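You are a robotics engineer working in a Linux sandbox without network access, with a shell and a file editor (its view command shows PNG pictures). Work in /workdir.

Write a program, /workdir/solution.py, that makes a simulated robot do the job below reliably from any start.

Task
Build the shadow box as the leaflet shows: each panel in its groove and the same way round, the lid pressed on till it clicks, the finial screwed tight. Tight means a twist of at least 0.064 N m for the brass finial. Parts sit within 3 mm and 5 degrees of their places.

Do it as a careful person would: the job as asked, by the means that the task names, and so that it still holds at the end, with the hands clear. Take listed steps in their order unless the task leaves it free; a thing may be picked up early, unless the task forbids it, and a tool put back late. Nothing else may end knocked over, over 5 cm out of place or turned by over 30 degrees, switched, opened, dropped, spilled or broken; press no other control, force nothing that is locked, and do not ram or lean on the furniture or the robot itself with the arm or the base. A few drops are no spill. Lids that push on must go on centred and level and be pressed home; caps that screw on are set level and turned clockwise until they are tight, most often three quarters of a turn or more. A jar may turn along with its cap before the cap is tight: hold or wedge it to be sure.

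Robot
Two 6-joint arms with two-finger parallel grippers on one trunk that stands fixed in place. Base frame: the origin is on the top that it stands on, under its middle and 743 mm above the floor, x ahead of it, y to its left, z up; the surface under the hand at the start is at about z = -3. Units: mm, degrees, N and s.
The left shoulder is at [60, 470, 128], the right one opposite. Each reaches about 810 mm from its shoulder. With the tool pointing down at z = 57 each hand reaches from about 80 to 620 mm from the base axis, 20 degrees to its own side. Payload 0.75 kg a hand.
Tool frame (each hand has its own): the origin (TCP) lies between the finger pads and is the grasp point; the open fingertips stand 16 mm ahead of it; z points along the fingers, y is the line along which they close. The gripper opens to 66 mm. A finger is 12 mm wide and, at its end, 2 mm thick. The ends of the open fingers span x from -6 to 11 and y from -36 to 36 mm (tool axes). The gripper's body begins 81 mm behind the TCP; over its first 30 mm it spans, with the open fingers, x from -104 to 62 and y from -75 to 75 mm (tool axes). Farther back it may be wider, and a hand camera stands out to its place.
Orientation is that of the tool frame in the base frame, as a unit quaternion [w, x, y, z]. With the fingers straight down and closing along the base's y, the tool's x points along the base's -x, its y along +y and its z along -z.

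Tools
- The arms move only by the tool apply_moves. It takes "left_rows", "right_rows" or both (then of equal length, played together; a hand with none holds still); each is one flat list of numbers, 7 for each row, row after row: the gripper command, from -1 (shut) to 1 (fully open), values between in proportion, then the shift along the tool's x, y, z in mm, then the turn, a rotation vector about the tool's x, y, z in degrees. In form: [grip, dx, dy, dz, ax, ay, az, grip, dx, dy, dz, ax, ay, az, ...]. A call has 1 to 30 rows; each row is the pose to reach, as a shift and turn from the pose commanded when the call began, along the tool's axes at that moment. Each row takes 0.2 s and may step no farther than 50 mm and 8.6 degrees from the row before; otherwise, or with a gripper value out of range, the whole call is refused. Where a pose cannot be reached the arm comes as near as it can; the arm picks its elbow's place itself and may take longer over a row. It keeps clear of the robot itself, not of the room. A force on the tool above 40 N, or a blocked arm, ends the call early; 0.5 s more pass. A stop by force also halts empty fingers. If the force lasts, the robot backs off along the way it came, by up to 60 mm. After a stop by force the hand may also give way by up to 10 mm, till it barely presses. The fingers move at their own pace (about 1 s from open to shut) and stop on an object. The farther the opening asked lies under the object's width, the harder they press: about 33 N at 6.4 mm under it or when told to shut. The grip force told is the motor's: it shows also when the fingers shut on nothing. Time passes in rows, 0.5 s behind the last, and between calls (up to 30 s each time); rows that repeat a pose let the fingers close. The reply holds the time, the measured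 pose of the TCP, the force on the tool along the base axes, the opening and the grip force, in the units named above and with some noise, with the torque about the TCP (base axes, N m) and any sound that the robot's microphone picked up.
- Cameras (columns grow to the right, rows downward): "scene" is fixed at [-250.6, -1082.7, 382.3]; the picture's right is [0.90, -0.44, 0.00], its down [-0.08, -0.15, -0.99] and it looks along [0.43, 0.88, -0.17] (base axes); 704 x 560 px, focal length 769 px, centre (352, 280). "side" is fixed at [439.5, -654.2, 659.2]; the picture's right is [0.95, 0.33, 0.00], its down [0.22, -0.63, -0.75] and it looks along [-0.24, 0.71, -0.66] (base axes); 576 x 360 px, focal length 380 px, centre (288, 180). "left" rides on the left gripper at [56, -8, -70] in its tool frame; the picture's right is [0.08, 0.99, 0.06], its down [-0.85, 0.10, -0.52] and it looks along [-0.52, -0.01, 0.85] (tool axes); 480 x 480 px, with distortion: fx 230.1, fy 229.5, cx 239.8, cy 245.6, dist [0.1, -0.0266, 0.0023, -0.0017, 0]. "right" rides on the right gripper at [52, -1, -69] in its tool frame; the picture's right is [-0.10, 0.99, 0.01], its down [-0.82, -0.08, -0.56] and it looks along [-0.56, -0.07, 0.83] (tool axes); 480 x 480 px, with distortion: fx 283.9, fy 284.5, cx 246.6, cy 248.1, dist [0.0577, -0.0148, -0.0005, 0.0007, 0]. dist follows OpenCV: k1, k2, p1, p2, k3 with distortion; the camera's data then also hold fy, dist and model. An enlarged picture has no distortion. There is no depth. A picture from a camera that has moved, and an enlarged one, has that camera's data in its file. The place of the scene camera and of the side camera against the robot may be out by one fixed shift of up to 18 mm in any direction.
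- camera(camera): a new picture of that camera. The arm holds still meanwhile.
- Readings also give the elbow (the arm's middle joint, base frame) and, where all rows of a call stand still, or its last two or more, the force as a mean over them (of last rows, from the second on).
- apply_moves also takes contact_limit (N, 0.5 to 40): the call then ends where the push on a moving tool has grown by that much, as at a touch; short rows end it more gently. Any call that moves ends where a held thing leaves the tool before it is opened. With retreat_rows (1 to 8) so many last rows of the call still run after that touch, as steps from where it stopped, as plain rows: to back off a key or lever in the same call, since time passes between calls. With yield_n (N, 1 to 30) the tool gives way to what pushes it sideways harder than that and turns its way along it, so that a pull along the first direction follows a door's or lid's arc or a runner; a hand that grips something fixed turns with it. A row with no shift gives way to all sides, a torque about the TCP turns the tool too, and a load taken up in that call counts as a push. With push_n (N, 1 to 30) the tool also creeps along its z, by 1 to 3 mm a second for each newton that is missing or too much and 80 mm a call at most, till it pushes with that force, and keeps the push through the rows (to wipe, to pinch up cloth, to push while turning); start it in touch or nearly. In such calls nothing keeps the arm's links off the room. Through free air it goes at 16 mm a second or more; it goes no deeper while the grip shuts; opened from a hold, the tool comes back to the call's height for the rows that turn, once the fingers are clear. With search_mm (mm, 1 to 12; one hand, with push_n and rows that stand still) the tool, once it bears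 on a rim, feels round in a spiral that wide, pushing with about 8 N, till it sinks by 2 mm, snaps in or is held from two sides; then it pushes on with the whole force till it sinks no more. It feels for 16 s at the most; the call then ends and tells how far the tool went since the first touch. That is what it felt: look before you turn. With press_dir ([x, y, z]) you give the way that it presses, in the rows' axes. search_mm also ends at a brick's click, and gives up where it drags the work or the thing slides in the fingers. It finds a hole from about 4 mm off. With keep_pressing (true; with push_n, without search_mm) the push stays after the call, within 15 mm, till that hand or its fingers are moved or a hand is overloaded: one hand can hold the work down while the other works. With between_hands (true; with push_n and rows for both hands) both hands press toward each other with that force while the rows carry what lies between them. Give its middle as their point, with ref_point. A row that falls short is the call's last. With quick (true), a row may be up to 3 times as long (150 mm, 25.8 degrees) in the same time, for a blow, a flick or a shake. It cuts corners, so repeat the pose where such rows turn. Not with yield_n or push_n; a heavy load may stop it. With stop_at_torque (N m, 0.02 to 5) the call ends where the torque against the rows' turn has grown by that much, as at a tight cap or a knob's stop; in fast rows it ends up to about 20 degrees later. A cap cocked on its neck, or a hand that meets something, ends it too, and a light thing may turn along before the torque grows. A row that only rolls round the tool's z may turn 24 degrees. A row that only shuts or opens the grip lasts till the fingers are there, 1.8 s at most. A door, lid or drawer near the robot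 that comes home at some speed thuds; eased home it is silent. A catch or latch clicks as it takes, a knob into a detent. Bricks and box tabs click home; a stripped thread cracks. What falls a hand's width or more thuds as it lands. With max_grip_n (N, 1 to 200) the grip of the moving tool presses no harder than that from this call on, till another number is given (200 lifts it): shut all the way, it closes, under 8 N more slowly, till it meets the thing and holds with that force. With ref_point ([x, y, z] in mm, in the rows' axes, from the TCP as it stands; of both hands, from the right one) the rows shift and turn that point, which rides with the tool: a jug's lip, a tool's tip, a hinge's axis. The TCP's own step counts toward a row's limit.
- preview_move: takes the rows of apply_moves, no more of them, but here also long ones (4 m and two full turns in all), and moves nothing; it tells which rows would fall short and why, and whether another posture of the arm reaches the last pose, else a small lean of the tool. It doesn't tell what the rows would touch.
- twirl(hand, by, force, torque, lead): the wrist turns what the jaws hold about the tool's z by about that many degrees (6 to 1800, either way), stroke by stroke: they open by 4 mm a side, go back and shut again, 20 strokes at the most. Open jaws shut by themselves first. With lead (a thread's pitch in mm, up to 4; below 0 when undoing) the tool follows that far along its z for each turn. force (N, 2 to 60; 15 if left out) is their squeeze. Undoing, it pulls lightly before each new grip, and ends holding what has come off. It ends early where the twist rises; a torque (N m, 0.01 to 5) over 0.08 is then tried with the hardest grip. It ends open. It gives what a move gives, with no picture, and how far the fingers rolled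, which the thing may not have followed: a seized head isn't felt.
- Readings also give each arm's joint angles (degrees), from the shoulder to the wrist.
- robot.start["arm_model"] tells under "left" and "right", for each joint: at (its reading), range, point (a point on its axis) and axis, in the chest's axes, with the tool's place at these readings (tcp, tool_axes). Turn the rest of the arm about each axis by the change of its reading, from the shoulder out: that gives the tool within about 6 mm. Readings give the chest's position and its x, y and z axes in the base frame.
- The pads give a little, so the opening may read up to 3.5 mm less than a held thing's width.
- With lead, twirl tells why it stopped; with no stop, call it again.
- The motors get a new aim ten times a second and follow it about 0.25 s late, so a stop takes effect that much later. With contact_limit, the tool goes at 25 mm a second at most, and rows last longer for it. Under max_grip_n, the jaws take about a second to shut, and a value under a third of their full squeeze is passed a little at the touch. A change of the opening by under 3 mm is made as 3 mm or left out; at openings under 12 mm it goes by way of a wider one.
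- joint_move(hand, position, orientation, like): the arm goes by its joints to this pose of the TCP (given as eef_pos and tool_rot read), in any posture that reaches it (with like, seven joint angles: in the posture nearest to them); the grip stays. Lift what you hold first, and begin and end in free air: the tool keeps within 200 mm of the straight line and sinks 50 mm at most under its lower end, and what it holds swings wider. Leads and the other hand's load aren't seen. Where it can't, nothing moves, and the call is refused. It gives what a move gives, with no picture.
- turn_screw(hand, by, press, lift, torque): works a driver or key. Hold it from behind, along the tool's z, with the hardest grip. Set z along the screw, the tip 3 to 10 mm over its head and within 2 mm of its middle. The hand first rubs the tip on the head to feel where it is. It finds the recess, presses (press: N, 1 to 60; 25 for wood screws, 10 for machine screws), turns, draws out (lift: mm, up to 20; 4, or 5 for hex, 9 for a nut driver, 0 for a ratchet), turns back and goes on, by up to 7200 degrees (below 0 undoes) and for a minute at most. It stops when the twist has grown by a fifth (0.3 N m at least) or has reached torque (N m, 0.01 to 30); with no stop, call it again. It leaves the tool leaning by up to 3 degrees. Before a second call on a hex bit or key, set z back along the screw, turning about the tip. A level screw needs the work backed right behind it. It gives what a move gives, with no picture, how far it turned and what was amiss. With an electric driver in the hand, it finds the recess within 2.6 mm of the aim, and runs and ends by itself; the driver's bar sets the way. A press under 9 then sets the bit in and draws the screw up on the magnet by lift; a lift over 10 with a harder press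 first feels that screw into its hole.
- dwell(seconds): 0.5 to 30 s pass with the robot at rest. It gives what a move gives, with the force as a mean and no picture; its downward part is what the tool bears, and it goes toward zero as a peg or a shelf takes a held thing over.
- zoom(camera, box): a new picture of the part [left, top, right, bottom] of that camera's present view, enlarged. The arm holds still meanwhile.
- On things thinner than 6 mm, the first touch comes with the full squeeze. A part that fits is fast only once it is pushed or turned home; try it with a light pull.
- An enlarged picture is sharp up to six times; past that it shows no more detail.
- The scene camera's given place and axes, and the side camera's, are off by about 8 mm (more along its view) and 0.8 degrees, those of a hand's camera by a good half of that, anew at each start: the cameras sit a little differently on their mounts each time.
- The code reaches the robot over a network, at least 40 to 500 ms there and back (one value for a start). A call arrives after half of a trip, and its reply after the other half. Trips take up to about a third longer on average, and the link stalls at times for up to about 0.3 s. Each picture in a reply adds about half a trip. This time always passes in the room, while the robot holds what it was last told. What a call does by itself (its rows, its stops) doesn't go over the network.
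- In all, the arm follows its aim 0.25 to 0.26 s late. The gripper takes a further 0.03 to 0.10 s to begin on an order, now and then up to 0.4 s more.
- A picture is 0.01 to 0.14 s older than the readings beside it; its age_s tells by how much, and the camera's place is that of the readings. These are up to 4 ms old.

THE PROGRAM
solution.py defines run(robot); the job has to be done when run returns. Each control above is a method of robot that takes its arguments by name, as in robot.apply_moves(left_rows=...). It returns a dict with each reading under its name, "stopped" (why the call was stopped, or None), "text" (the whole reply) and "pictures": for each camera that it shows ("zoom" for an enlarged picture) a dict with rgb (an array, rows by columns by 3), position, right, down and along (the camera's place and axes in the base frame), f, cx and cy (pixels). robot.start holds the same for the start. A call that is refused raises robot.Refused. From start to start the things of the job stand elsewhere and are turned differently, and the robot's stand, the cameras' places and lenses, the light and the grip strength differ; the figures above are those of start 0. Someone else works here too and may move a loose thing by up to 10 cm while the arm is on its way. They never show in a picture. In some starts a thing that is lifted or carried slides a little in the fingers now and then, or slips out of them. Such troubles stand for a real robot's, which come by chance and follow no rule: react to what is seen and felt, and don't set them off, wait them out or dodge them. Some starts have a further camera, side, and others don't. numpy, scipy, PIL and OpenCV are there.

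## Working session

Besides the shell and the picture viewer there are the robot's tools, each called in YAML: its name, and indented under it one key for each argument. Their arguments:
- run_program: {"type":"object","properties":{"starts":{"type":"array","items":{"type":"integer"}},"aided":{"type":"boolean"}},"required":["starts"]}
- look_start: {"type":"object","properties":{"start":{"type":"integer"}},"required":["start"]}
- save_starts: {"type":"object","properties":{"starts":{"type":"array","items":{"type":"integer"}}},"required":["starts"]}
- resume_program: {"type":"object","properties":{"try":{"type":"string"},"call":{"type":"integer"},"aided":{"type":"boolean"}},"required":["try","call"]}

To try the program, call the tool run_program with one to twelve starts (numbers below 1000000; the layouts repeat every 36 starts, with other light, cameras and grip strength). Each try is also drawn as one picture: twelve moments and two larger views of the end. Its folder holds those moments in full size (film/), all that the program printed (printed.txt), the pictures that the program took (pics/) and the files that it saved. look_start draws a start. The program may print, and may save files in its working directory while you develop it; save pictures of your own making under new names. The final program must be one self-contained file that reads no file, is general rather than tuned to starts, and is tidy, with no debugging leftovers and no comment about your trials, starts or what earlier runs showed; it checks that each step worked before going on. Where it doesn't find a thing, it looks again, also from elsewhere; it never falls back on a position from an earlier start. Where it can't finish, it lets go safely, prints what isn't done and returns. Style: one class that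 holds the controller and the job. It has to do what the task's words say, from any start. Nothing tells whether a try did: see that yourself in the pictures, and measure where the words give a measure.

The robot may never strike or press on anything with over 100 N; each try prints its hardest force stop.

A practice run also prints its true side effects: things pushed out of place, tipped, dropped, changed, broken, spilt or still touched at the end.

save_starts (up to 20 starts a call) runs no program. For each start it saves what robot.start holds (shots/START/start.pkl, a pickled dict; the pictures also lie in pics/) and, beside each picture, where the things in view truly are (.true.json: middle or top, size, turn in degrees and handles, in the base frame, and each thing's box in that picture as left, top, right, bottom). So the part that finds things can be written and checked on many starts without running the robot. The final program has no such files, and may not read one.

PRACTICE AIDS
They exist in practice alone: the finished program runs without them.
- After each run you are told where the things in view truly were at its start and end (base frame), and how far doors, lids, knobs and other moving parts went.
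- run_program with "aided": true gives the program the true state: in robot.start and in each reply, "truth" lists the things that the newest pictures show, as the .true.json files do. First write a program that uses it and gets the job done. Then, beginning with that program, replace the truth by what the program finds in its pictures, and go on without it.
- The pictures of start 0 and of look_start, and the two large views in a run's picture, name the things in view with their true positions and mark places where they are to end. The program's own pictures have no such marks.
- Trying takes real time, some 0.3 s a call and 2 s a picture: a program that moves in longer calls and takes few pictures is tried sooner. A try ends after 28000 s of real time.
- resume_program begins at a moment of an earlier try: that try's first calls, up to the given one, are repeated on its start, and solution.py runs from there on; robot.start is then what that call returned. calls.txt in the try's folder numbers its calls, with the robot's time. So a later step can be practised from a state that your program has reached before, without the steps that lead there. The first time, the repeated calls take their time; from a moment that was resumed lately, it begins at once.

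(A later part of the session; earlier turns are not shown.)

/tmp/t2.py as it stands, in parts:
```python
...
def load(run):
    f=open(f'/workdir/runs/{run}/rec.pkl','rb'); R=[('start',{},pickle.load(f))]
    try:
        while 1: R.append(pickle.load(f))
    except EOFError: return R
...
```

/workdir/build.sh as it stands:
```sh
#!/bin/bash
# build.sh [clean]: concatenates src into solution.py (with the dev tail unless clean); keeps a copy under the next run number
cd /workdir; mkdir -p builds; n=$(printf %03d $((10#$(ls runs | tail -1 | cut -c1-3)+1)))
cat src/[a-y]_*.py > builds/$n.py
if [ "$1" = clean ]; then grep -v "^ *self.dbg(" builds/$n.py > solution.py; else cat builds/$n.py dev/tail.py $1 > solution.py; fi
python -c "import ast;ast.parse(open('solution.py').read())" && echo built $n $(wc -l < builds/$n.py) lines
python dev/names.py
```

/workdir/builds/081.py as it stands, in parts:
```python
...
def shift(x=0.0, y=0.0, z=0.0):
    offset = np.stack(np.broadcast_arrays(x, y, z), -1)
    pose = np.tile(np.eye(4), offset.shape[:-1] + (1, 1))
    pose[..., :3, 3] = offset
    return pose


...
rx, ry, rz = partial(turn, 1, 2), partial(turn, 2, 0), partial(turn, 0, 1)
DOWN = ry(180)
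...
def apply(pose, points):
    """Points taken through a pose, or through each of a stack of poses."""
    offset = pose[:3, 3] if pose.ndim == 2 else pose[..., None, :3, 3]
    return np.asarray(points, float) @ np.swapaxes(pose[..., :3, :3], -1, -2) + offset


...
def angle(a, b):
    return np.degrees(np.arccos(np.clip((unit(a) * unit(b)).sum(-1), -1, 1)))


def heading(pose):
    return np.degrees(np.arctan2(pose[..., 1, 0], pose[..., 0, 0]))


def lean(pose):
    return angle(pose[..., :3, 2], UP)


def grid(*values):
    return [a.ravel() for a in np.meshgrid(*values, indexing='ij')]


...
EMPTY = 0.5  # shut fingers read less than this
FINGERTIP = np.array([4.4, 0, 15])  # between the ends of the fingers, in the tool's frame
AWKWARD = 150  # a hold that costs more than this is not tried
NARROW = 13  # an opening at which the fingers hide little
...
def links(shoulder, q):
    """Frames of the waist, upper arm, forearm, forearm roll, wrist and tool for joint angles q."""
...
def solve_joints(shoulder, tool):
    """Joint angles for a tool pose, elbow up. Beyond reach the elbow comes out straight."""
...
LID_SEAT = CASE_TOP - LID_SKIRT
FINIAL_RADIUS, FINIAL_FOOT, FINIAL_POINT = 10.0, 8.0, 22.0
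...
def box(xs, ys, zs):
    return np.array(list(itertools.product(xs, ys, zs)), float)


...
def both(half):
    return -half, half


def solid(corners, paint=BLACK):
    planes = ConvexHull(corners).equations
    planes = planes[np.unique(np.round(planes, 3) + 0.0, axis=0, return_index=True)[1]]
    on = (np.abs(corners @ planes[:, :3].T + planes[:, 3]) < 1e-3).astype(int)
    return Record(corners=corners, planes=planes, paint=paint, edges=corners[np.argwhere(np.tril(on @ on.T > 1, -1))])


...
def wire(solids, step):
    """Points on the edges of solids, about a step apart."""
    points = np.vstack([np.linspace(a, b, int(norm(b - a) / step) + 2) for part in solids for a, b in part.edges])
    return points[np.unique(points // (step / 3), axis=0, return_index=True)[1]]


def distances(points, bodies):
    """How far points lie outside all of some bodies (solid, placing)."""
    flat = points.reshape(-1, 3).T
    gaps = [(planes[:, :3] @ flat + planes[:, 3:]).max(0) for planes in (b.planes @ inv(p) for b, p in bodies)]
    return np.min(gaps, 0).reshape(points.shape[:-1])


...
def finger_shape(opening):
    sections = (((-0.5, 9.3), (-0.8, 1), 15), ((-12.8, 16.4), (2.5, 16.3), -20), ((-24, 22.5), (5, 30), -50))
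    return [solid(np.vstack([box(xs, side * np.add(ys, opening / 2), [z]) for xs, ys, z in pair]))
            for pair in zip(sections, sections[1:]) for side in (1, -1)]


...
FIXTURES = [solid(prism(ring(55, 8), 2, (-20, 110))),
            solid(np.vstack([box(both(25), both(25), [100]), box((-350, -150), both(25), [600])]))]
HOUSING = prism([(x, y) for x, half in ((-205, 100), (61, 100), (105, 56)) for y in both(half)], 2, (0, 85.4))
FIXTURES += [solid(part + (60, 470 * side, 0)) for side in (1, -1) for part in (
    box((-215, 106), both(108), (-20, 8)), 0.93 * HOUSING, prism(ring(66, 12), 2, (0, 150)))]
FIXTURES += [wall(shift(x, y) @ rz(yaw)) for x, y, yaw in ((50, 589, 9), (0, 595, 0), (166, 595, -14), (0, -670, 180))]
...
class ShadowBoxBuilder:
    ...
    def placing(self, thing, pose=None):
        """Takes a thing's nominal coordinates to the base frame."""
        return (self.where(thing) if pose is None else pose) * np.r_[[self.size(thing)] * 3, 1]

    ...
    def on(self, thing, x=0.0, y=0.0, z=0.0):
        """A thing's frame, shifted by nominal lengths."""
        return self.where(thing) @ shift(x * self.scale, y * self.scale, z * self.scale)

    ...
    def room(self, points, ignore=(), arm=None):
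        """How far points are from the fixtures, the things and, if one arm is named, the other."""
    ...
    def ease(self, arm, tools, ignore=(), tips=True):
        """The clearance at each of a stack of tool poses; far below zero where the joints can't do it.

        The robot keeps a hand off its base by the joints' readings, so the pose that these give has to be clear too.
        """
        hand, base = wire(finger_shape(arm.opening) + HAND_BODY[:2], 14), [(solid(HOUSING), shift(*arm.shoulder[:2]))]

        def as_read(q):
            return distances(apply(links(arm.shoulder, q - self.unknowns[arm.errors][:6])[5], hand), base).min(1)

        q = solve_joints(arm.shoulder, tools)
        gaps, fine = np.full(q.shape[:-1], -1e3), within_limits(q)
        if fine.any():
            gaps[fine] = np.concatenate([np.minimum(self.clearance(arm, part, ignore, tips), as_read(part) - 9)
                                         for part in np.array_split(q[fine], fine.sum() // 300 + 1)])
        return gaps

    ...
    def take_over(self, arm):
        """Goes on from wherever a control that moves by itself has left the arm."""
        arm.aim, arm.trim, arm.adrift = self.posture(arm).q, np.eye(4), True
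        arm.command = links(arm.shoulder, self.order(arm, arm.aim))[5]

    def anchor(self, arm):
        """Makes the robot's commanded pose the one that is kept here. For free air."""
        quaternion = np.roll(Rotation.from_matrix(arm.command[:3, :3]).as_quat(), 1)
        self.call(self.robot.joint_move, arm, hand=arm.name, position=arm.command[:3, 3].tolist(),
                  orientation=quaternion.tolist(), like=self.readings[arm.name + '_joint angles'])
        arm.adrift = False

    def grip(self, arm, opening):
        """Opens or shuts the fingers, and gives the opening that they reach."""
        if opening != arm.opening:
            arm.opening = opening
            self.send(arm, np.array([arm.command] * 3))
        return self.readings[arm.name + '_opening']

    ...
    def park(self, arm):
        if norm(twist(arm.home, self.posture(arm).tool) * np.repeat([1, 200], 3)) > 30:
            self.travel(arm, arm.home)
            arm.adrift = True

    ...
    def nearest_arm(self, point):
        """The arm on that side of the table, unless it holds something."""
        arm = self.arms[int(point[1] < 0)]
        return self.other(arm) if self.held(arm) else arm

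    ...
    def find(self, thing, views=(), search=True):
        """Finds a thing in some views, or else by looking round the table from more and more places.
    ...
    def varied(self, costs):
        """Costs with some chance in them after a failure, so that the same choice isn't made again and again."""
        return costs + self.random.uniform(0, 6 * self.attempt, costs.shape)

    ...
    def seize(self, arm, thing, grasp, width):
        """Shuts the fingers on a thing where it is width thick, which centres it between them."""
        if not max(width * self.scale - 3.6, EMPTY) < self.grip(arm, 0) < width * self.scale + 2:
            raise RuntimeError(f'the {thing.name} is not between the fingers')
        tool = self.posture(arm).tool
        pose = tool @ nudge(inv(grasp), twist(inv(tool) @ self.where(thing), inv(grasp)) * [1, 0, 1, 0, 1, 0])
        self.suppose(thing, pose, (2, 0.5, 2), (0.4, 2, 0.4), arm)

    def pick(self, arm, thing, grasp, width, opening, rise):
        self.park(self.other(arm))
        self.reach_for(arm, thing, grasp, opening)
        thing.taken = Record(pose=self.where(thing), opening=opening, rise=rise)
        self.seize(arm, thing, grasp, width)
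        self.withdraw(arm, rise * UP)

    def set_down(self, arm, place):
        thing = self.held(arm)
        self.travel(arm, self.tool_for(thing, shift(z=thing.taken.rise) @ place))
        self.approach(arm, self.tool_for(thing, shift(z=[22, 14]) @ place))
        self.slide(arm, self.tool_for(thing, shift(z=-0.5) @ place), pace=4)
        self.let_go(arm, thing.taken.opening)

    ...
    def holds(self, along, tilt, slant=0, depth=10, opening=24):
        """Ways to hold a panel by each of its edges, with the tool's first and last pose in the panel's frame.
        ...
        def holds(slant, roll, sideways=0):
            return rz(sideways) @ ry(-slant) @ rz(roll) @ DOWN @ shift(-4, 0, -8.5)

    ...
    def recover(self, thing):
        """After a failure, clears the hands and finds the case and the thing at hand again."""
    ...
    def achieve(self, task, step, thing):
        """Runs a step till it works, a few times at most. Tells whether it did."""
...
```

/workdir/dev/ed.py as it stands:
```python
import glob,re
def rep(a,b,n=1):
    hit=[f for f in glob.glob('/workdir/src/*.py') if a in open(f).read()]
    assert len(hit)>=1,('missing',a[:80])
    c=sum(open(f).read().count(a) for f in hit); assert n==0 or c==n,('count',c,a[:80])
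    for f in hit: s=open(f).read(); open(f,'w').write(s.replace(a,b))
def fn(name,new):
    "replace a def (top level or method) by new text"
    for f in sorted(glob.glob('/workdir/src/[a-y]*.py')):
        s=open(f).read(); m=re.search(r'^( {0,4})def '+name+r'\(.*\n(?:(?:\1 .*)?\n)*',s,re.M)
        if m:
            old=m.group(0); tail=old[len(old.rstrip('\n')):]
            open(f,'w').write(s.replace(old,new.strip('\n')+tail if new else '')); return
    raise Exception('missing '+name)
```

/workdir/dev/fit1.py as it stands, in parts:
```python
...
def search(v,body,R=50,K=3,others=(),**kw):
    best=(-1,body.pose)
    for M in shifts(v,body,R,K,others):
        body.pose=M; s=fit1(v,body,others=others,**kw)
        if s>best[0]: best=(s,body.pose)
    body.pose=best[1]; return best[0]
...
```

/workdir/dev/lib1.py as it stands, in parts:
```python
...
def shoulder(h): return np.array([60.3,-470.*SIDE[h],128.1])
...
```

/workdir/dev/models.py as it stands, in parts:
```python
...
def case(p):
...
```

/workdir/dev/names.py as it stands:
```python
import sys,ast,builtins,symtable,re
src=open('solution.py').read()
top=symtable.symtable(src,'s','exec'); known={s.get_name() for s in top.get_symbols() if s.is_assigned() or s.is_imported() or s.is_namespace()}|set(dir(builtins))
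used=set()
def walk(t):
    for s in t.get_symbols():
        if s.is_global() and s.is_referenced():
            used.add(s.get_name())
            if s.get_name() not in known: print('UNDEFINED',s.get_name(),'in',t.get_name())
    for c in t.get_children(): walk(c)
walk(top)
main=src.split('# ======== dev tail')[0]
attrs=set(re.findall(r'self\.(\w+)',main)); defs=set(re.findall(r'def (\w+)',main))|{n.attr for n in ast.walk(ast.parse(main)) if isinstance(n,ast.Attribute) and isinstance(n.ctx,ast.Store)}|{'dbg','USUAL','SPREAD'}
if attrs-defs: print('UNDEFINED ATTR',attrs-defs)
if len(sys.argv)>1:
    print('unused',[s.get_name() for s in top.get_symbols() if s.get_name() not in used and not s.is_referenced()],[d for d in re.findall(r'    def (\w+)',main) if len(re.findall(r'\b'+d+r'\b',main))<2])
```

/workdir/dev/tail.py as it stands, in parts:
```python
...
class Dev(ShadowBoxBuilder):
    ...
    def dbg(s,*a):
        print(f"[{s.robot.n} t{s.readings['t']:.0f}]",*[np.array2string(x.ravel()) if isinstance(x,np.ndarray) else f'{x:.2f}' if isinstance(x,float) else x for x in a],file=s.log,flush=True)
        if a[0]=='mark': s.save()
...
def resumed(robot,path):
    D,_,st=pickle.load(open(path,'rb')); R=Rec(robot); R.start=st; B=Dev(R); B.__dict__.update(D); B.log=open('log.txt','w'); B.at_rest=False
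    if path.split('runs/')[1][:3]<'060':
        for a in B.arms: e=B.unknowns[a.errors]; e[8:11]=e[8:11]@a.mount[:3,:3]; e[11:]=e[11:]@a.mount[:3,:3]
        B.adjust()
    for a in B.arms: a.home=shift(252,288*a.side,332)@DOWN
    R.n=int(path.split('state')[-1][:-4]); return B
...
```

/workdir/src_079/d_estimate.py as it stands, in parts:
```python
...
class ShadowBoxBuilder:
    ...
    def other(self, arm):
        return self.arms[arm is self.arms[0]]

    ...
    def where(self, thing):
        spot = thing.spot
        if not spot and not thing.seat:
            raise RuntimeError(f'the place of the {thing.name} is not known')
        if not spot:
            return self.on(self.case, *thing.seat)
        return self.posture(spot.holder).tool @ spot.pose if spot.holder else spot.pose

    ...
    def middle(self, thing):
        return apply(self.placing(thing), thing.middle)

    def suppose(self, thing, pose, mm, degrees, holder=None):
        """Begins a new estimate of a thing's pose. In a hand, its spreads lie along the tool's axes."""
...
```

run_program:
  starts: [279,281,285]

```text
start 279: the program ran to its end; ended at 1606 s after 668 calls; force stops 0; side effects: none; picture: runs/081_start279/film.png
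truly, at the start (base frame, mm): grooved case middle [242.0, 0.0, 49.0], turned -90.0 degrees; sky panel middle [292.0, 249.0, 46.0], turned 101.0 degrees; hills panel middle [213.0, 233.0, 46.0], turned 101.0 degrees; village panel middle [311.0, -249.0, 46.0], turned 85.0 degrees; forest panel middle [252.0, 241.0, 46.0], turned 101.0 degrees; stag panel middle [211.0, -241.0, 46.0], turned 85.0 degrees; clear pane middle [261.0, -245.0, 46.0], turned 85.0 degrees; gabled lid middle [119.0, -216.0, 32.0], turned -58.0 degrees; brass finial middle [167.0, 348.0, 2.0], turned 45.0 degrees; shadow box leaflet middle [480.0, -84.0, 124.0], turned -92.0 degrees; slotted board middle [236.0, -243.0, 0.0], turned -95.0 degrees; panel board middle [208.0, 232.0, 0.0], turned -79.0 degrees
truly, at the end (base frame, mm): grooved case middle [199.0, 7.0, 49.0], turned 2.0 degrees; sky panel middle [198.0, 34.0, 55.0], turned 2.0 degrees; hills panel middle [198.0, 23.0, 55.0], turned 2.0 degrees; village panel middle [199.0, 12.0, 55.0], turned 2.0 degrees; forest panel middle [198.0, 1.0, 55.0], turned 2.0 degrees; stag panel middle [199.0, -10.0, 55.0], turned 2.0 degrees; clear pane middle [200.0, -20.0, 55.0], turned 2.0 degrees; gabled lid middle [199.0, 7.0, 125.0], turned -179.0 degrees; brass finial middle [199.0, 7.0, 159.0], turned 62.0 degrees; slotted board middle [236.0, -244.0, 0.0], turned -95.0 degrees; panel board middle [207.0, 234.0, 0.0], turned -78.0 degrees; shadow box leaflet middle [480.0, -84.0, 124.0], turned -92.0 degrees
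The shadow box is built.

start 281: the program ran to its end; ended at 1570 s after 729 calls; force stops 0; side effects: none; picture: runs/081_start281/film.png
truly, at the start (base frame, mm): grooved case middle [295.0, 73.0, 55.0], turned 159.0 degrees; sky panel middle [231.0, -285.0, 52.0], turned 57.0 degrees; hills panel middle [344.0, 252.0, 52.0], turned -105.0 degrees; village panel middle [264.0, 274.0, 52.0], turned 75.0 degrees; forest panel middle [188.0, -257.0, 52.0], turned -123.0 degrees; stag panel middle [304.0, 263.0, 52.0], turned -106.0 degrees; clear pane middle [145.0, -229.0, 52.0], turned -123.0 degrees; gabled lid middle [406.0, 234.0, 40.0], turned -105.0 degrees; brass finial middle [202.0, 299.0, 6.0], turned -162.0 degrees; shadow box leaflet middle [543.0, -92.0, 129.0], turned -106.0 degrees; panel board middle [349.0, 250.0, 5.0], turned 75.0 degrees; slotted board middle [210.0, -271.0, 5.0], turned 57.0 degrees
truly, at the end (base frame, mm): grooved case middle [164.0, -11.0, 55.0], turned -177.0 degrees; sky panel middle [165.0, -39.0, 62.0], turned -177.0 degrees; hills panel middle [164.0, -28.0, 62.0], turned -177.0 degrees; village panel middle [165.0, -16.0, 62.0], turned -177.0 degrees; forest panel middle [163.0, -5.0, 62.0], turned -177.0 degrees; stag panel middle [163.0, 6.0, 62.0], turned -177.0 degrees; clear pane middle [163.0, 18.0, 62.0], turned 3.0 degrees; gabled lid middle [164.0, -11.0, 135.0], turned 3.0 degrees; brass finial middle [164.0, -11.0, 169.0], turned -57.0 degrees; slotted board middle [209.0, -272.0, 5.0], turned 58.0 degrees; panel board middle [347.0, 251.0, 5.0], turned 75.0 degrees; shadow box leaflet middle [543.0, -92.0, 129.0], turned -106.0 degrees
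set the finial on: stopped in row 6 (left hand): the held thing left the tool; the commanded pose is now the measured one
The shadow box is built.

start 285: the program ran to its end; ended at 1469 s after 651 calls; force stops 0; side effects: none; picture: runs/081_start285/film.png
truly, at the start (base frame, mm): grooved case middle [257.0, 3.0, 47.0], turned -82.0 degrees; sky panel middle [359.0, 247.0, 44.0], turned -102.0 degrees; hills panel middle [173.0, -233.0, 44.0], turned 68.0 degrees; village panel middle [405.0, 236.0, 44.0], turned 78.0 degrees; forest panel middle [313.0, 257.0, 44.0], turned -102.0 degrees; stag panel middle [208.0, -246.0, 44.0], turned -111.0 degrees; clear pane middle [243.0, -260.0, 44.0], turned -111.0 degrees; gabled lid middle [41.0, -275.0, 28.0], turned -107.0 degrees; brass finial middle [175.0, 332.0, 3.0], turned -35.0 degrees; slotted board middle [336.0, 252.0, 1.0], turned -102.0 degrees; shadow box leaflet middle [489.0, -27.0, 126.0], turned -103.0 degrees; panel board middle [169.0, -231.0, 1.0], turned -112.0 degrees
truly, at the end (base frame, mm): grooved case middle [202.0, -5.0, 47.0], turned -2.0 degrees; sky panel middle [203.0, 21.0, 53.0], turned -2.0 degrees; hills panel middle [203.0, 11.0, 53.0], turned -2.0 degrees; village panel middle [203.0, 0.0, 53.0], turned -2.0 degrees; forest panel middle [202.0, -10.0, 53.0], turned -2.0 degrees; stag panel middle [202.0, -20.0, 53.0], turned -2.0 degrees; clear pane middle [202.0, -31.0, 53.0], turned 178.0 degrees; gabled lid middle [202.0, -5.0, 120.0], turned 178.0 degrees; brass finial middle [202.0, -5.0, 151.0], turned 164.0 degrees; slotted board middle [333.0, 253.0, 1.0], turned -102.0 degrees; panel board middle [168.0, -232.0, 1.0], turned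 -112.0 degrees; shadow box leaflet middle [489.0, -27.0, 126.0], turned -103.0 degrees
The shadow box is built.
```

```bash
cd /workdir && cat > v/m79.py <<'E'
import cv2,numpy as np,glob,json,re
F=sorted(glob.glob('runs/079_start279/pics/*zoom.png'),key=lambda f:int(re.search(r'(\d+)_zoom',f)[1]))
Z=[l.split() for l in open('runs/079_start279/calls.txt') if 'zoom' in l]
print(len(F),len(Z))
ims=[]
for f,z in zip(F,Z):
    j=json.load(open(f[:-3]+'json'))
    if float(z[1])>1280 and j['position'][1]>230 and j['position'][2]<260 and j['f']>400:
        print(z[0],z[1],j['position'],j['along'],j['f'])
        im=cv2.resize(cv2.imread(f),(320,320)); cv2.putText(im,z[0],(5,22),0,.7,(0,0,255),2); ims.append(im)
ims=ims[:20]; ims+=[ims[0]*0]*(-len(ims)%5)
cv2.imwrite('v/m79.png',np.vstack([np.hstack(ims[i:i+5]) for i in range(0,len(ims),5)]))
E
./py v/m79.py; ./lg 081_start279 "fit_finial" 30 xxxx | cut -c1-200; ls runs/081_start28[15]/*.pkl | tr '\n' ' ' | sed 's/runs.081_start//g'; grep -h "> fit_finial" runs/081_start28[15]/log.txt
```

```text
159 159
579 1360.5 [184.3, 345.8, 167.9] [0.2301, -0.177, -0.957] 779.6
607 1415.0 [210.8, 405.0, 197.6] [0.0867, -0.2506, -0.9642] 981.3
610 1421.7 [119.8, 285.1, 201.5] [0.075, 0.0314, -0.9967] 987.6
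618 1443.4 [165.2, 368.7, 166.1] [0.3302, -0.3077, -0.8923] 775.3
646 1499.1 [152.9, 417.0, 193.4] [0.4031, -0.2941, -0.8666] 942.1
650 1507.3 [185.0, 269.9, 199.6] [-0.212, 0.1012, -0.9721] 972.7
658 1528.0 [184.1, 346.0, 167.4] [0.2179, -0.184, -0.9585] 779.6
687 1584.2 [81.1, 326.4, 191.7] [0.4042, -0.2862, -0.8687] 974.4
690 1589.4 [233.5, 310.0, 199.6] [-0.1038, -0.0702, -0.9921] 966.6
698 1608.5 [162.5, 367.0, 167.5] [0.3381, -0.3018, -0.8914] 779.6
726 1667.0 [94.4, 317.0, 196.1] [0.2165, -0.1653, -0.9622] 959.4
730 1675.1 [236.2, 370.8, 191.5] [-0.0626, 0.0651, -0.9959] 958.8
738 1693.9 [164.1, 366.5, 167.3] [0.3396, -0.2972, -0.8923] 779.6
768 1753.8 [147.4, 274.1, 192.9] [-0.0126, 0.077, -0.997] 932.7
771 1760.3 [190.1, 415.6, 195.1] [0.1793, -0.184, -0.9664] 966.0
779 1779.0 [164.2, 368.4, 167.2] [0.3352, -0.3032, -0.892] 779.6
807 1836.1 [212.7, 277.6, 199.9] [-0.0094, 0.0774, -0.997] 987.6
810 1841.7 [128.8, 405.2, 192.3] [0.4986, -0.2532, -0.8291] 942.1
818 1861.0 [164.2, 367.7, 167.2] [0.3358, -0.3014, -0.8924] 775.3
846 1921.1 [409.0, 339.8, 204.8] [-0.073, 0.0408, -0.9965] 997.0
849 1926.0 [336.4, 471.1, 193.0] [0.0514, -0.5886, -0.8068] 966.0
856 1942.9 [377.4, 353.9, 161.9] [0.014, 0.0126, -0.9998] 788.1
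884 2000.7 [415.6, 336.5, 203.9] [-0.1622, 0.017, -0.9866] 988.8
887 2006.9 [338.9, 464.4, 189.1] [-0.1831, -0.4357, -0.8812] 973.3
891 2018.2 [387.8, 455.1, 160.3] [-0.1337, -0.5745, -0.8075] 779.3
== 081_start279
[442] > fit_finial
[442] > stand_finial
[444] plan 315.81 84 0 10 2.50 183.14
[445] plan 239.48 90 270 20 2.50 54.98
[445] place [375 430 2.1] 1.37
[445] > pick left finial
[449] see 449 l finial 0.80 118 [0.2 0.3 -0.1 0 0 -0.3] m 0.22
[454] approach [-0.2 0.1 -0.2 0.1] [-0.4 0.4 0.5 -0.] [0.3 -0.1 -0.1 -0.1] [0.4 0 5.7 -0.4]
[455] grip 29.10
[460] approach [0.5 1.3 0.3 0.1] [0.4 0.1 -0.6 0.2]
[463] > find finial
[479] see 476 l finial 1.00 121 [0 0 0 -0.1 0.2 0.] m 0.04
[479] see 479 l finial 0.80 116 [0.9 0.1 2.3 1.1 0.5 -0.4] m 0.73
[479] > stand_finial
[480] plan 57.58 54 0 0 0.00 0.00
[481] plan 125.02 90 90 0 0.00 0.00
[482] place [375 405 3.] 2.15
[482] > pick left finial
[486] see 486 l finial 0.99 123 [0.3 -0.2 -0.4 0.1 0 -0.3] m 0.39
[491] approach [-0.4 -0.4 0.8 0.4] [0.2 0 0.3 0.] [-0.4 0.5 0.3 -0.1] [-0.2 -0.1 0.8 -0.]
[492] grip 18.40
[497] approach [0.5 -0.1 1.7 0.3] [-0.1 0.8 0.7 0.]
[500] > find finial
[517] see 517 l finial 0.87 139 [0.4 -0.1 0 0 0.8 -0.] m 0.03
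[517] see 514 l finial 0.91 121 [-0.2 0 0.5 0 -0.4 -0.] m 0.09
[517] > pick left finial
[521] see 521 l finial 0.84 137 [0.1 0 -0.1 0 0.1 -0.2] m 0.13
[526] approach [0.4 -0.8 1.2 0.3] [0.2 -0.4 0.1 -0.1] [-0.1 -0.5 0.1 0.] [-0.4 -0.4 -0.2 -0.1]
[527] grip 18.10
[536] see 536 r lid 0.97 520 [-0.6 -1.5 -1.1 -0.2 0.1 0.] m 0.04
281/col.pkl 281/rec.pkl 281/state130.pkl 281/state152.pkl 281/state192.pkl 281/state237.pkl 281/state281.pkl 281/state323.pkl 281/state365.pkl 281/state408.pkl 281/state444.pkl 281/state499.pkl 281/state530.pkl 281/state596.pkl 281/state601.pkl 285/col.pkl 285/rec.pkl 285/state132.pkl 285/state155.pkl 285/state198.pkl 285/state240.pkl 285/state284.pkl 285/state326.pkl 285/state366.pkl 285/state408.pkl 285/state445.pkl 285/state510.pkl 285/state513.pkl [444 t952] > fit_finial cpu 104 scale 1.0318
[530 t1125] > fit_finial cpu 122 scale 1.0319
[445 t998] > fit_finial cpu 103 scale 0.9437
```

View /workdir/v/m79.png

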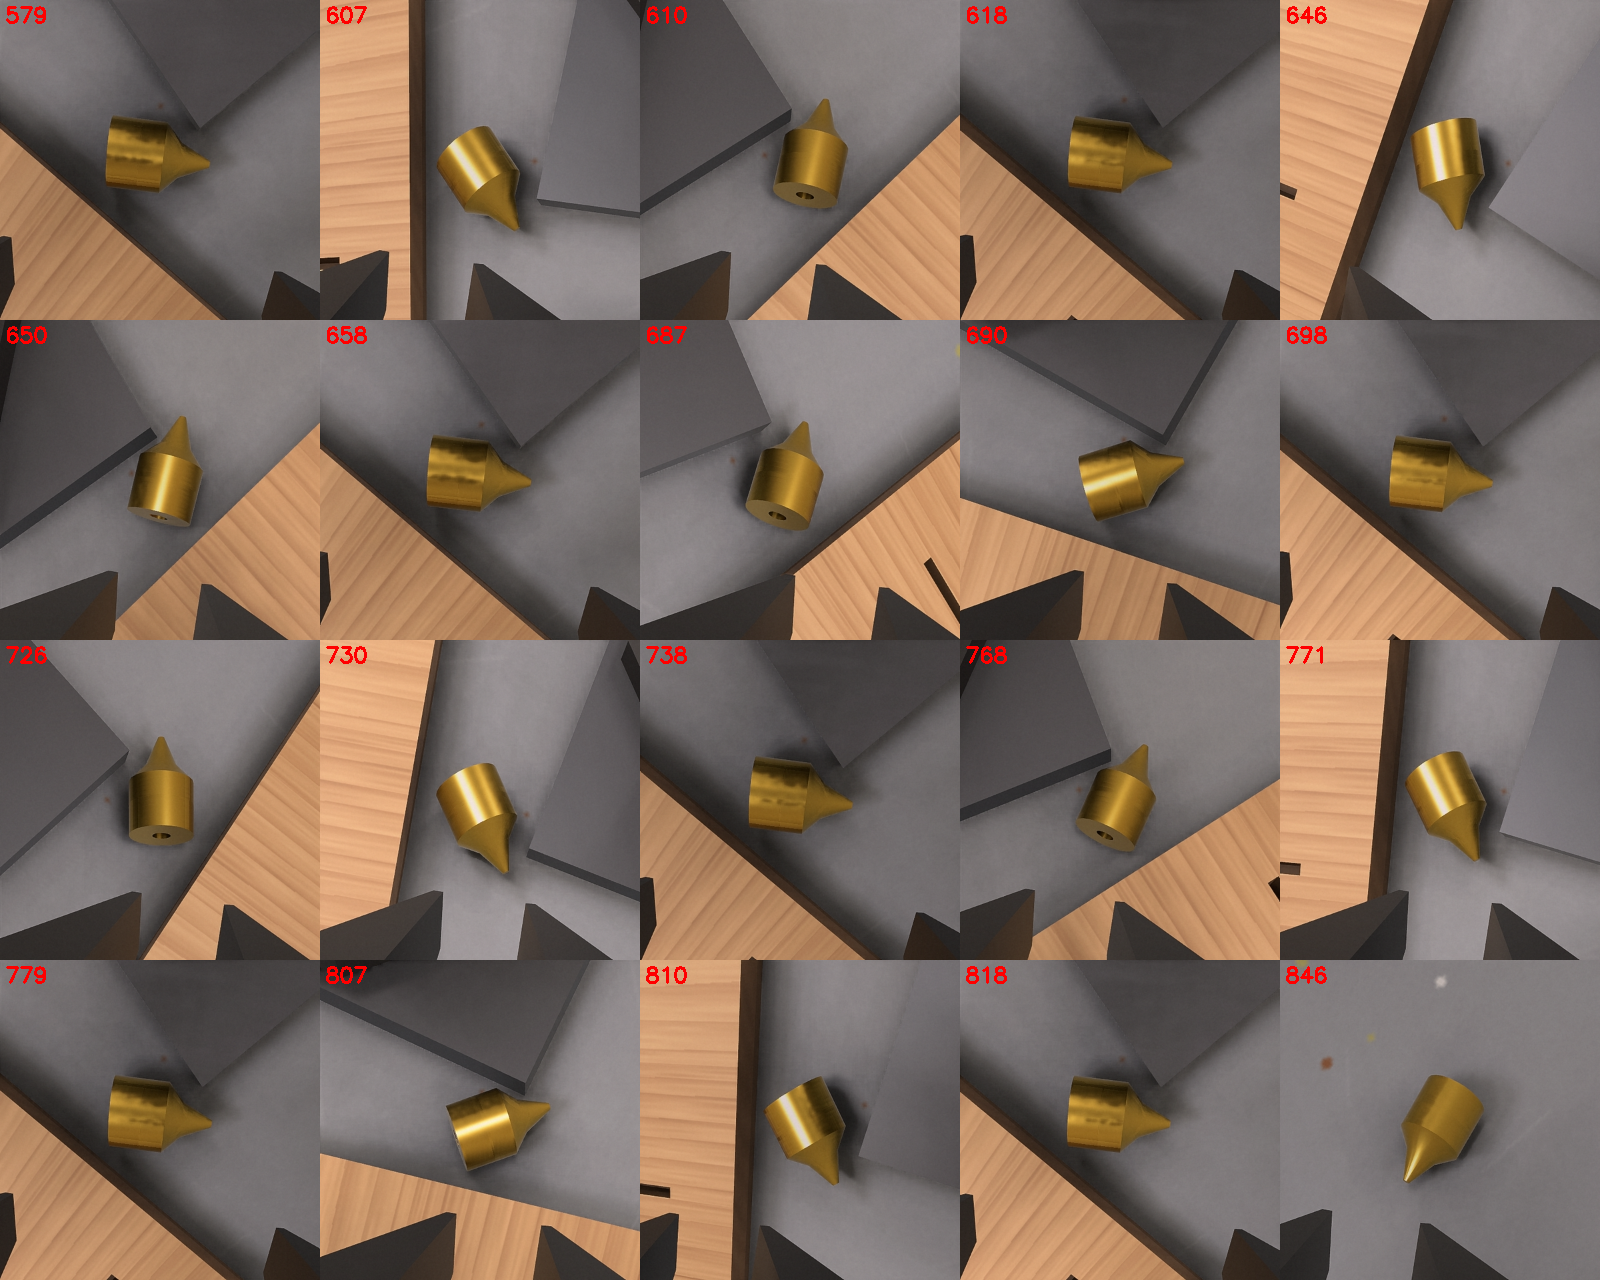

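```bash
cd /workdir && sed -n 1,50p src/d_estimate.py && cat > v/e.py <<'E'
from ed import *
rep("box((-215, 106), both(108), (-20, 8))","box((-215, 106), both(108), (-20, -7))")
rep("""
        def as_read(q):
            return distances(apply(links(arm.shoulder, q - self.unknowns[arm.errors][:6])[5], hand), base).min(1)
""","""        margins = np.interp(hand[:, 2], (-50, FINGERTIP[2]), (9, 0))

        def as_read(q):
            points = apply(links(arm.shoulder, q - self.unknowns[arm.errors][:6])[5], hand)
            return (distances(points, base) - margins).min(1)
""")
rep("as_read(part) - 9)","as_read(part))")
fn('stand_finial','''
    def finial_holds(self):
        """The kinds of hold on the finial: by its barrel, by its ends, or by whatever the fingertips get of it."""
        pitch = lean(self.where(self.finial))
        lying = pitch > 15
        sides = (0, -10, 10, -20, 20) if lying else np.arange(0, 360, 30)
        barrel = 2 * FINIAL_RADIUS, 0, np.arange(30 * lying, 121, 6), (0, 180)
        ends = FINIAL_POINT + FINIAL_FOOT, (FINIAL_POINT - FINIAL_FOOT) / 2, 90, (90, 270)
        for (width, along, slants, rolls), play in itertools.product((barrel, ends), (13, 8)):
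            slant, roll, sideways, back = grid(slants, rolls, sides, (0, 2.5))
            grasps = shift(z=along * self.scale) @ rz(sideways) @ ry(-slant) @ rz(roll) @ PINCH @ shift(z=-back)
            cost = np.maximum(slant, 50) + lying * np.abs(sideways) + 5 * along + 15 * back - 5 * play
            yield Record(grasps=grasps, cost=cost, slants=slant, width=width, opening=width + play)
        way, tilt, roll, out = grid(np.arange(0, 360, 15), (10, 24, 37), (0, 180), np.arange(0, 13, 3))
        grasps = (shift(z=3) @ ry(-pitch) @ rz(way) @ shift(out, 0, -4) @ ry(tilt) @ rz(roll) @ DOWN
                  @ shift(*-FINGERTIP))
        yield Record(grasps=grasps, cost=90 + 3 * out ** 2, slants=np.full(len(way), 90 * lying), width=(6, 31),
                     opening=48)

    def stand_finial(self):
        """Stands the finial in a free place. The hand takes it leaning toward its point and then leans the other way.

        Where the hand has no room for that, the finial is only laid down where it has, by whatever hold there is.
        """
        finial = self.finial
        arm = self.nearest_arm(self.middle(finial))
        self.park(self.other(arm))
        pose = self.where(finial)
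        self.suppose(finial, shift(*pose[:3, 3]) @ rz(heading(pose @ ry(-90))) @ ry((lean(pose) > 15) * lean(pose)),
                     1, 1)

        def cramped(tools):
            lacks = [weight * (need - self.ease(arm, poses, [finial])) for poses, need, weight in (
                (tools, 0, 3), (shift(z=5) @ tools, 5, 1), (tools @ shift(z=-25), 13, 1), (tools @ shift(z=-80), 18, 1),
                (shift(z=45) @ tools, 18, 0.5))]
            return 20 * np.maximum(lacks + [lean(tools @ DOWN) - 38], 0).sum(0)

        def plan(holds):
            self.grip(arm, holds.opening)
            tools = self.where(finial) @ holds.grasps
            tried = sum(norm((tools - tool) * [40, 40, 40, 1], axis=(1, 2)) < 15 for tool in self.tried)
            cost = self.varied(holds.cost + cramped(tools) + lean(tools @ DOWN) / 10 + 100 * tried)
            self.dbg('plan', cost.min(), holds.opening, *[a[cost.argmin()] for a in (holds.slants, holds.cost, cramped(tools), lean(tools @ DOWN))])
            return cost.min(), holds.width, holds.opening, holds.slants[cost.argmin()], holds.grasps[cost.argmin()]

        _, width, opening, slant, grasp = min(map(plan, self.finial_holds()), key=lambda p: p[0])
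        self.grip(arm, opening)
        self.tried.append(self.where(finial) @ grasp)
        if self.ease(arm, self.tried[-1][None], [finial]) < -3:
            raise RuntimeError('there is no hold on the finial')
        tilt = max(slant - 35, 0) if slant < 62 else 90
        height = self.scale * (FINIAL_FOOT * np.cos(np.radians(tilt)) + FINIAL_RADIUS * abs(np.sin(np.radians(tilt))))
        x, y, yaw = grid(np.arange(100, 451, 25), arm.side * np.arange(130, 481, 25), np.arange(0, 360, 30))
        places = shift(x, y, self.table + height) @ rz(yaw)
        tools = places @ ry(tilt) @ grasp
        cost = (cramped(tools) + cramped(places @ ry(36 * (tilt == 90)) @ PINCH)
                + np.maximum(70 - self.room(places[:, :3, 3], [finial]), 0)
                + np.abs(norm(places[:, :2, 3] - arm.shoulder[:2], axis=1) - 320) / 10
                + np.abs(solve_joints(arm.shoulder, tools)[:, 3]) / 10)
        self.dbg('place', places[cost.argmin()][:3, 3], cost.min())
        self.pick(arm, finial, grasp, width, opening, 45)
        self.set_down(arm, places[cost.argmin()] @ ry(tilt))
        self.find(finial)
''')
rep('''        """Shuts the fingers on a thing where it is width thick, which centres it between them."""
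        if not max(width * self.scale - 3.6, EMPTY) < self.grip(arm, 0) < width * self.scale + 2:''',
'''        """Shuts the fingers on a thing, which centres it between them. width is its thickness there, or a range."""
        if not max(np.min(width) * self.scale - 3.6, EMPTY) < self.grip(arm, 0) < np.max(width) * self.scale + 2:''')
rep("AWKWARD = 150","PINCH = DOWN @ shift(-4, 0, -8.5)  # the tool's pose when it holds a small thing from above\nAWKWARD = 150")
E
./py v/e.py
```

```text
# ---------------------------------------------------------------------------------------- the job


class ShadowBoxBuilder:
    """The controller and the job. A step that fails raises RuntimeError and is tried again."""

    # Unknown in each arm: six joint offsets, the give of two wrist joints, the twist of the camera's mount.
    ARM_SPREAD = np.r_[1.2, 0.7, 0.7, 2.5, 2.0, 2.5, 0.25, 0.25, 4.0, 4.0, 7.0, [0.008] * 3]
    ARM_USUAL = np.zeros(14)
    # The kit's scale and the table's height come first.
    SPREAD = np.r_[0.05, 6.0, ARM_SPREAD, ARM_SPREAD]
    USUAL = np.r_[1.0, -3.0, ARM_USUAL, ARM_USUAL]

    def __init__(self, robot):
        self.robot, self.readings = robot, robot.start
        self.random = np.random.default_rng(0)
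        self.at_rest, self.clicks, self.attempt = False, 0, 0
        self.twists = [0.05]  # what the wrist reads while the finial runs freely
        self.arms = []
        for index, (name, side) in enumerate(SIDES.items()):
            arm = Record(name=name, side=side, shoulder=np.array([60.3, 470 * side, 128.1]), opening=66.0, tone=None,
                         errors=slice(2 + 14 * index, 16 + 14 * index), way=np.zeros(6), trim=np.eye(4),
                         home=shift(252, 288 * side, 332) @ DOWN, adrift=True, at_work=False)
            picture = robot.start['pictures'][name]
            camera = shift(*picture['position'])
            axes = np.c_[picture['right'], picture['down'], picture['along']]
            camera[:3, :3] = Rotation.from_matrix(axes).as_matrix()
            arm.command = self.read_tool(arm)
            arm.mount = inv(arm.command) @ camera
            arm.aim = solve_joints(arm.shoulder, arm.command)
            self.arms.append(arm)
        self.case = self.new_thing('case', case_shape(), rough=4, flat=True, mistakable=[rz(180)])
        self.leaflet = self.new_thing('leaflet', leaflet_shape(), flat=True, scaled=False, least=0.55)
        self.leaflet.middle *= 0.3  # its lower part is what the cameras mostly see
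        self.boards = [self.new_thing(name + ' board', [solid(box(both(95), both(105), (0, 16)), OAK)], flat=True,
                                      mistakable=[rz(90), shift(y=20), shift(y=-20)], least=0.55)
                       for name in SIDES]
        self.panels = [self.new_thing(name, shape, bounds=PANELS['sky panel'][0].corners, least=0.5)
                       for name, shape in PANELS.items()]
        for panel, groove in zip(self.panels, GROOVES):
            panel.groove = groove
        self.pane = self.panels[-1]
        self.lid = self.new_thing('lid', lid_shape())
        self.finial = self.new_thing('finial', finial_shape())
        self.things = [self.case, self.leaflet, *self.boards, *self.panels, self.lid, self.finial]
        self.forget()

    def forget(self):
        """Begins all estimates anew."""
        self.unknowns, self.covariance = self.USUAL.copy(), np.diag(self.SPREAD ** 2)
```

```bash
cd /workdir && cat > v/e.py <<'E'
from ed import *
rep("        self.arms = []\n","        self.tried = []  # tool poses at which the finial has been reached for\n        self.arms = []\n")
E
./py v/e.py; cat > v/fh.py <<'E'
import sys,glob,pickle,re,copy,time
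from multiprocessing import Pool
SRC=sys.argv[1]
exec(compile(''.join(open(f).read() for f in sorted(glob.glob(f'/workdir/{SRC}/[a-y]_*.py'))),'s','exec'))
np.set_printoptions(suppress=True,precision=0,linewidth=200)
class Done(Exception): pass
class T(ShadowBoxBuilder):
    def dbg(s,*a): pass
    def park(s,a): pass
    def grip(s,a,o): a.opening=o
    def posture(s,arm,read=None):
        q=solve_joints(arm.shoulder,arm.home); f=links(arm.shoulder,q); return Record(q=q,frames=f,tool=f[5])
    def suppose(s,t,p,*a): t.spot=Record(pose=p,holder=None)
    def pick(s,arm,t,grasp,width,opening,rise):
        tool=s.where(t)@grasp
        pts=apply(tool,wire(finger_shape(opening),3))
        gap=distances(pts,[(p,s.placing(x)) for x in [s.case,*s.boards] for p in x.solids]).min()
        raise Done(opening,gap,angle(-tool[:3,2],s.where(t)[:3,2]))
def job(a):
    d,kind,seed=a
    n=re.search(r'\[(\d+) t\d+\] > fit_finial',open(d+'/log.txt').read())[1]
    D,_,st=pickle.load(open(f'{d}/state{n}.pkl','rb')); B=T(Record(start=st)); B.__dict__.update(D)
    r=np.random.default_rng(seed); f=B.finial
    bod={'base':[(solid(.905*HOUSING-[0,0,20]),shift(60,470*s)) for s in (1,-1)],'board':[(b.hull,B.placing(b)) for b in B.boards],'case':[(B.case.solids[0],B.placing(B.case))],'mast':[(FIXTURES[0],np.eye(4))],'leaf':[(B.leaflet.hull,B.placing(B.leaflet))]}
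    every=sum(bod.values(),[])+[(w,np.eye(4)) for w in B.walls]
    if kind!='start':
        while 1:
            P=shift(r.uniform(20,480,3000),r.uniform(-500,500,3000),B.table+10*B.scale)@rz(r.uniform(0,360,3000))@ry(90)
            pts=apply(P,f.skin*B.scale); g=distances(pts,bod[kind]).min(1); k=(g>0)&(g<2)&(distances(pts,every).min(1)>0)
            if k.any(): break
        B.suppose(f,P[k][0])
    p=B.where(f); t=time.process_time()
    try: B.stand_finial()
    except Done as e: return kind,p[:2,3],*e.args,time.process_time()-t
    except RuntimeError: return kind,p[:2,3],0,99,0,0
Ds=sorted(glob.glob('runs/076_*')+glob.glob('runs/081_*')+glob.glob('runs/075_*'))
J=[(d,k,i*10+j) for i,d in enumerate(Ds) for k,c in (('start',1),('base',3),('board',2),('case',2),('mast',1),('leaf',1)) for j in range(c)]
R=Pool(4).map(job,J)
for k in 'start base board case mast leaf'.split():
    A=[r for r in R if r[0]==k]; print(k,len(A),'openings',dict(zip(*[x.tolist() for x in np.unique([int(r[2]) for r in A],return_counts=True)])),'gap<3:',[round(r[3],1).item() for r in A if r[3]<3],'direct',sum(0<r[4]<62 for r in A),'cpu',round(max(r[5] for r in A),1),'none:',*[r[1] for r in A if r[2]==0][:12])
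E
nproc; time ./py v/fh.py src_079; time ./py v/fh.py src
```

```text
2
start 15 openings {33: 13, 43: 2} gap<3: [2.0, 0.5, 0.5, 3.0, 0.2] direct 4 cpu 0.7 none:
base 45 openings {0: 45} gap<3: [] direct 0 cpu 0 none: [ 159. -409.] [166. 488.] [138. 387.] [ 173. -460.] [168. 497.] [  82. -366.] [  51. -366.] [168. 432.] [  50. -369.] [ 172. -478.] [ 142. -387.] [ 150. -398.]
board 30 openings {0: 6, 33: 19, 43: 5} gap<3: [-2.8, -4.6, -1.2, 0.4, -4.0, 0.8, -0.5, 3.0, 1.1, 0.6, -5.7, -4.7, -0.3, -4.1, 0.0, 1.6, -1.3, -5.1] direct 8 cpu 0.6 none: [195. 313.] [148. 357.] [ 287. -339.] [100. 339.] [396. -93.] [ 212. -351.]
case 30 openings {0: 19, 33: 10, 43: 1} gap<3: [-0.9, 2.7, -3.9] direct 3 cpu 0.6 none: [139. -57.] [166.  53.] [102. -37.] [279.  31.] [287. -35.] [239. -44.] [184.  64.] [149. -62.] [ 98. -15.] [107. -43.] [ 97. -14.] [90. 35.]
mast 15 openings {0: 12, 33: 3} gap<3: [] direct 2 cpu 0.6 none: [56. 33.] [ 53. -45.] [ 41. -52.] [49. 46.] [24. 59.] [38. 56.] [63. -9.] [ 27. -58.] [ 43. -50.] [56. 20.] [51. 39.] [ 50. -38.]
leaf 15 openings {0: 2, 33: 8, 43: 5} gap<3: [2.0] direct 4 cpu 0.6 none: [387. -33.] [376. -53.]
start 15 openings {28: 1, 33: 10, 43: 1, 48: 3} gap<3: [2.0, 0.5, 1.6, 0.5] direct 4 cpu 1.3 none:
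base 45 openings {0: 1, 28: 1, 33: 2, 48: 41} gap<3: [1.4, 1.8] direct 9 cpu 1.1 none: [168. 432.]
board 30 openings {28: 2, 33: 9, 43: 4, 48: 15} gap<3: [1.7, 0.4, -4.9, 1.4, 3.0, -0.3, 2.6, 0.6, 1.6] direct 1 cpu 1.3 none:
case 30 openings {0: 6, 33: 4, 48: 20} gap<3: [-0.9, 1.9, 2.1] direct 4 cpu 1.2 none: [102. -37.] [ 98. -15.] [ 97. -14.] [90. 35.] [105.  24.] [100.   6.]
mast 15 openings {0: 2, 48: 13} gap<3: [0.2] direct 3 cpu 1.2 none: [63. -9.] [56. 20.]
leaf 15 openings {28: 1, 33: 6, 43: 2, 48: 6} gap<3: [1.4] direct 4 cpu 1.2 none:
real	0m26.731s
user	0m50.482s
sys	0m1.699s

real	1m21.773s
user	2m37.999s
sys	0m2.468s
```

```bash
cd /workdir && cat > dev/x.py <<'E'

def run(robot):
    s,n=(281,444) if robot.start['t']<1500 else (285,445)
    B=resumed(robot,f'/workdir/runs/081_start{s}/state{n}.pkl'); B.readings=robot.start; B.robot.n=0
    for a in B.arms: B.take_over(a); a.at_work=False; a.opening=33; B.anchor(a)
    B.finial.last=[np.array([165,405,0.])]; B.suppose(B.finial,shift(165,405,5)@ry(90),5,5)
    B.attempt=1; B.recover(B.finial)
    B.suppose(B.lid,B.on(B.case,z=LID_SEAT)@rz(180),2,1)
    print(B.achieve('fin',B.fit_finial,B.finial) and B.achieve('screw',B.screw_finial,B.finial))
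E
./build.sh dev/x.py
```

```text
built 082 2225 lines
```

resume_program:
  try: "079_start281"
  call: 689

```text
start 281: the program ran to its end; ended at 2043 s after 304 calls; force stops 0; side effects: none; picture: runs/082_start281/film.png
truly, at the start (base frame, mm): grooved case middle [295.0, 73.0, 55.0], turned 159.0 degrees; sky panel middle [231.0, -285.0, 52.0], turned 57.0 degrees; hills panel middle [344.0, 252.0, 52.0], turned -105.0 degrees; village panel middle [264.0, 274.0, 52.0], turned 75.0 degrees; forest panel middle [188.0, -257.0, 52.0], turned -123.0 degrees; stag panel middle [304.0, 263.0, 52.0], turned -106.0 degrees; clear pane middle [145.0, -229.0, 52.0], turned -123.0 degrees; gabled lid middle [406.0, 234.0, 40.0], turned -105.0 degrees; brass finial middle [202.0, 299.0, 6.0], turned -162.0 degrees; shadow box leaflet middle [543.0, -92.0, 129.0], turned -106.0 degrees; panel board middle [349.0, 250.0, 5.0], turned 75.0 degrees; slotted board middle [210.0, -271.0, 5.0], turned 57.0 degrees
truly, at the end (base frame, mm): grooved case middle [165.0, -11.0, 55.0], turned -179.0 degrees; sky panel middle [165.0, -40.0, 62.0], turned -179.0 degrees; hills panel middle [165.0, -28.0, 62.0], turned -179.0 degrees; village panel middle [166.0, -16.0, 62.0], turned -179.0 degrees; forest panel middle [165.0, -6.0, 62.0], turned -179.0 degrees; stag panel middle [164.0, 6.0, 62.0], turned -179.0 degrees; clear pane middle [165.0, 17.0, 62.0], turned -179.0 degrees; gabled lid middle [165.0, -11.0, 135.0], turned 1.0 degrees; brass finial middle [165.0, -11.0, 169.0], turned -154.0 degrees; slotted board middle [209.0, -272.0, 5.0], turned 57.0 degrees; shadow box leaflet middle [543.0, -92.0, 129.0], turned -106.0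 degrees; panel board middle [348.0, 251.0, 5.0], turned 75.0 degrees
True
```

resume_program:
  try: "079_start285"
  call: 785

```text
start 285: the program ran to its end; ended at 2152 s after 222 calls; force stops 0; side effects: none; picture: runs/083_start285/film.png
truly, at the start (base frame, mm): grooved case middle [257.0, 3.0, 47.0], turned -82.0 degrees; sky panel middle [359.0, 247.0, 44.0], turned -102.0 degrees; hills panel middle [173.0, -233.0, 44.0], turned 68.0 degrees; village panel middle [405.0, 236.0, 44.0], turned 78.0 degrees; forest panel middle [313.0, 257.0, 44.0], turned -102.0 degrees; stag panel middle [208.0, -246.0, 44.0], turned -111.0 degrees; clear pane middle [243.0, -260.0, 44.0], turned -111.0 degrees; gabled lid middle [41.0, -275.0, 28.0], turned -107.0 degrees; brass finial middle [175.0, 332.0, 3.0], turned -35.0 degrees; slotted board middle [336.0, 252.0, 1.0], turned -102.0 degrees; shadow box leaflet middle [489.0, -27.0, 126.0], turned -103.0 degrees; panel board middle [169.0, -231.0, 1.0], turned -112.0 degrees
truly, at the end (base frame, mm): grooved case middle [203.0, -4.0, 47.0], turned -3.0 degrees; sky panel middle [204.0, 22.0, 53.0], turned -3.0 degrees; hills panel middle [204.0, 12.0, 53.0], turned -3.0 degrees; village panel middle [203.0, 2.0, 53.0], turned -3.0 degrees; forest panel middle [203.0, -9.0, 53.0], turned -3.0 degrees; stag panel middle [202.0, -19.0, 53.0], turned -3.0 degrees; clear pane middle [201.0, -29.0, 53.0], turned 177.0 degrees; gabled lid middle [203.0, -4.0, 120.0], turned 177.0 degrees; brass finial middle [203.0, -4.0, 151.0], turned 171.0 degrees; panel board middle [169.0, -232.0, 1.0], turned -112.0 degrees; shadow box leaflet middle [489.0, -27.0, 126.0], turned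 -103.0 degrees; slotted board middle [332.0, 253.0, 1.0], turned -102.0 degrees
True
```

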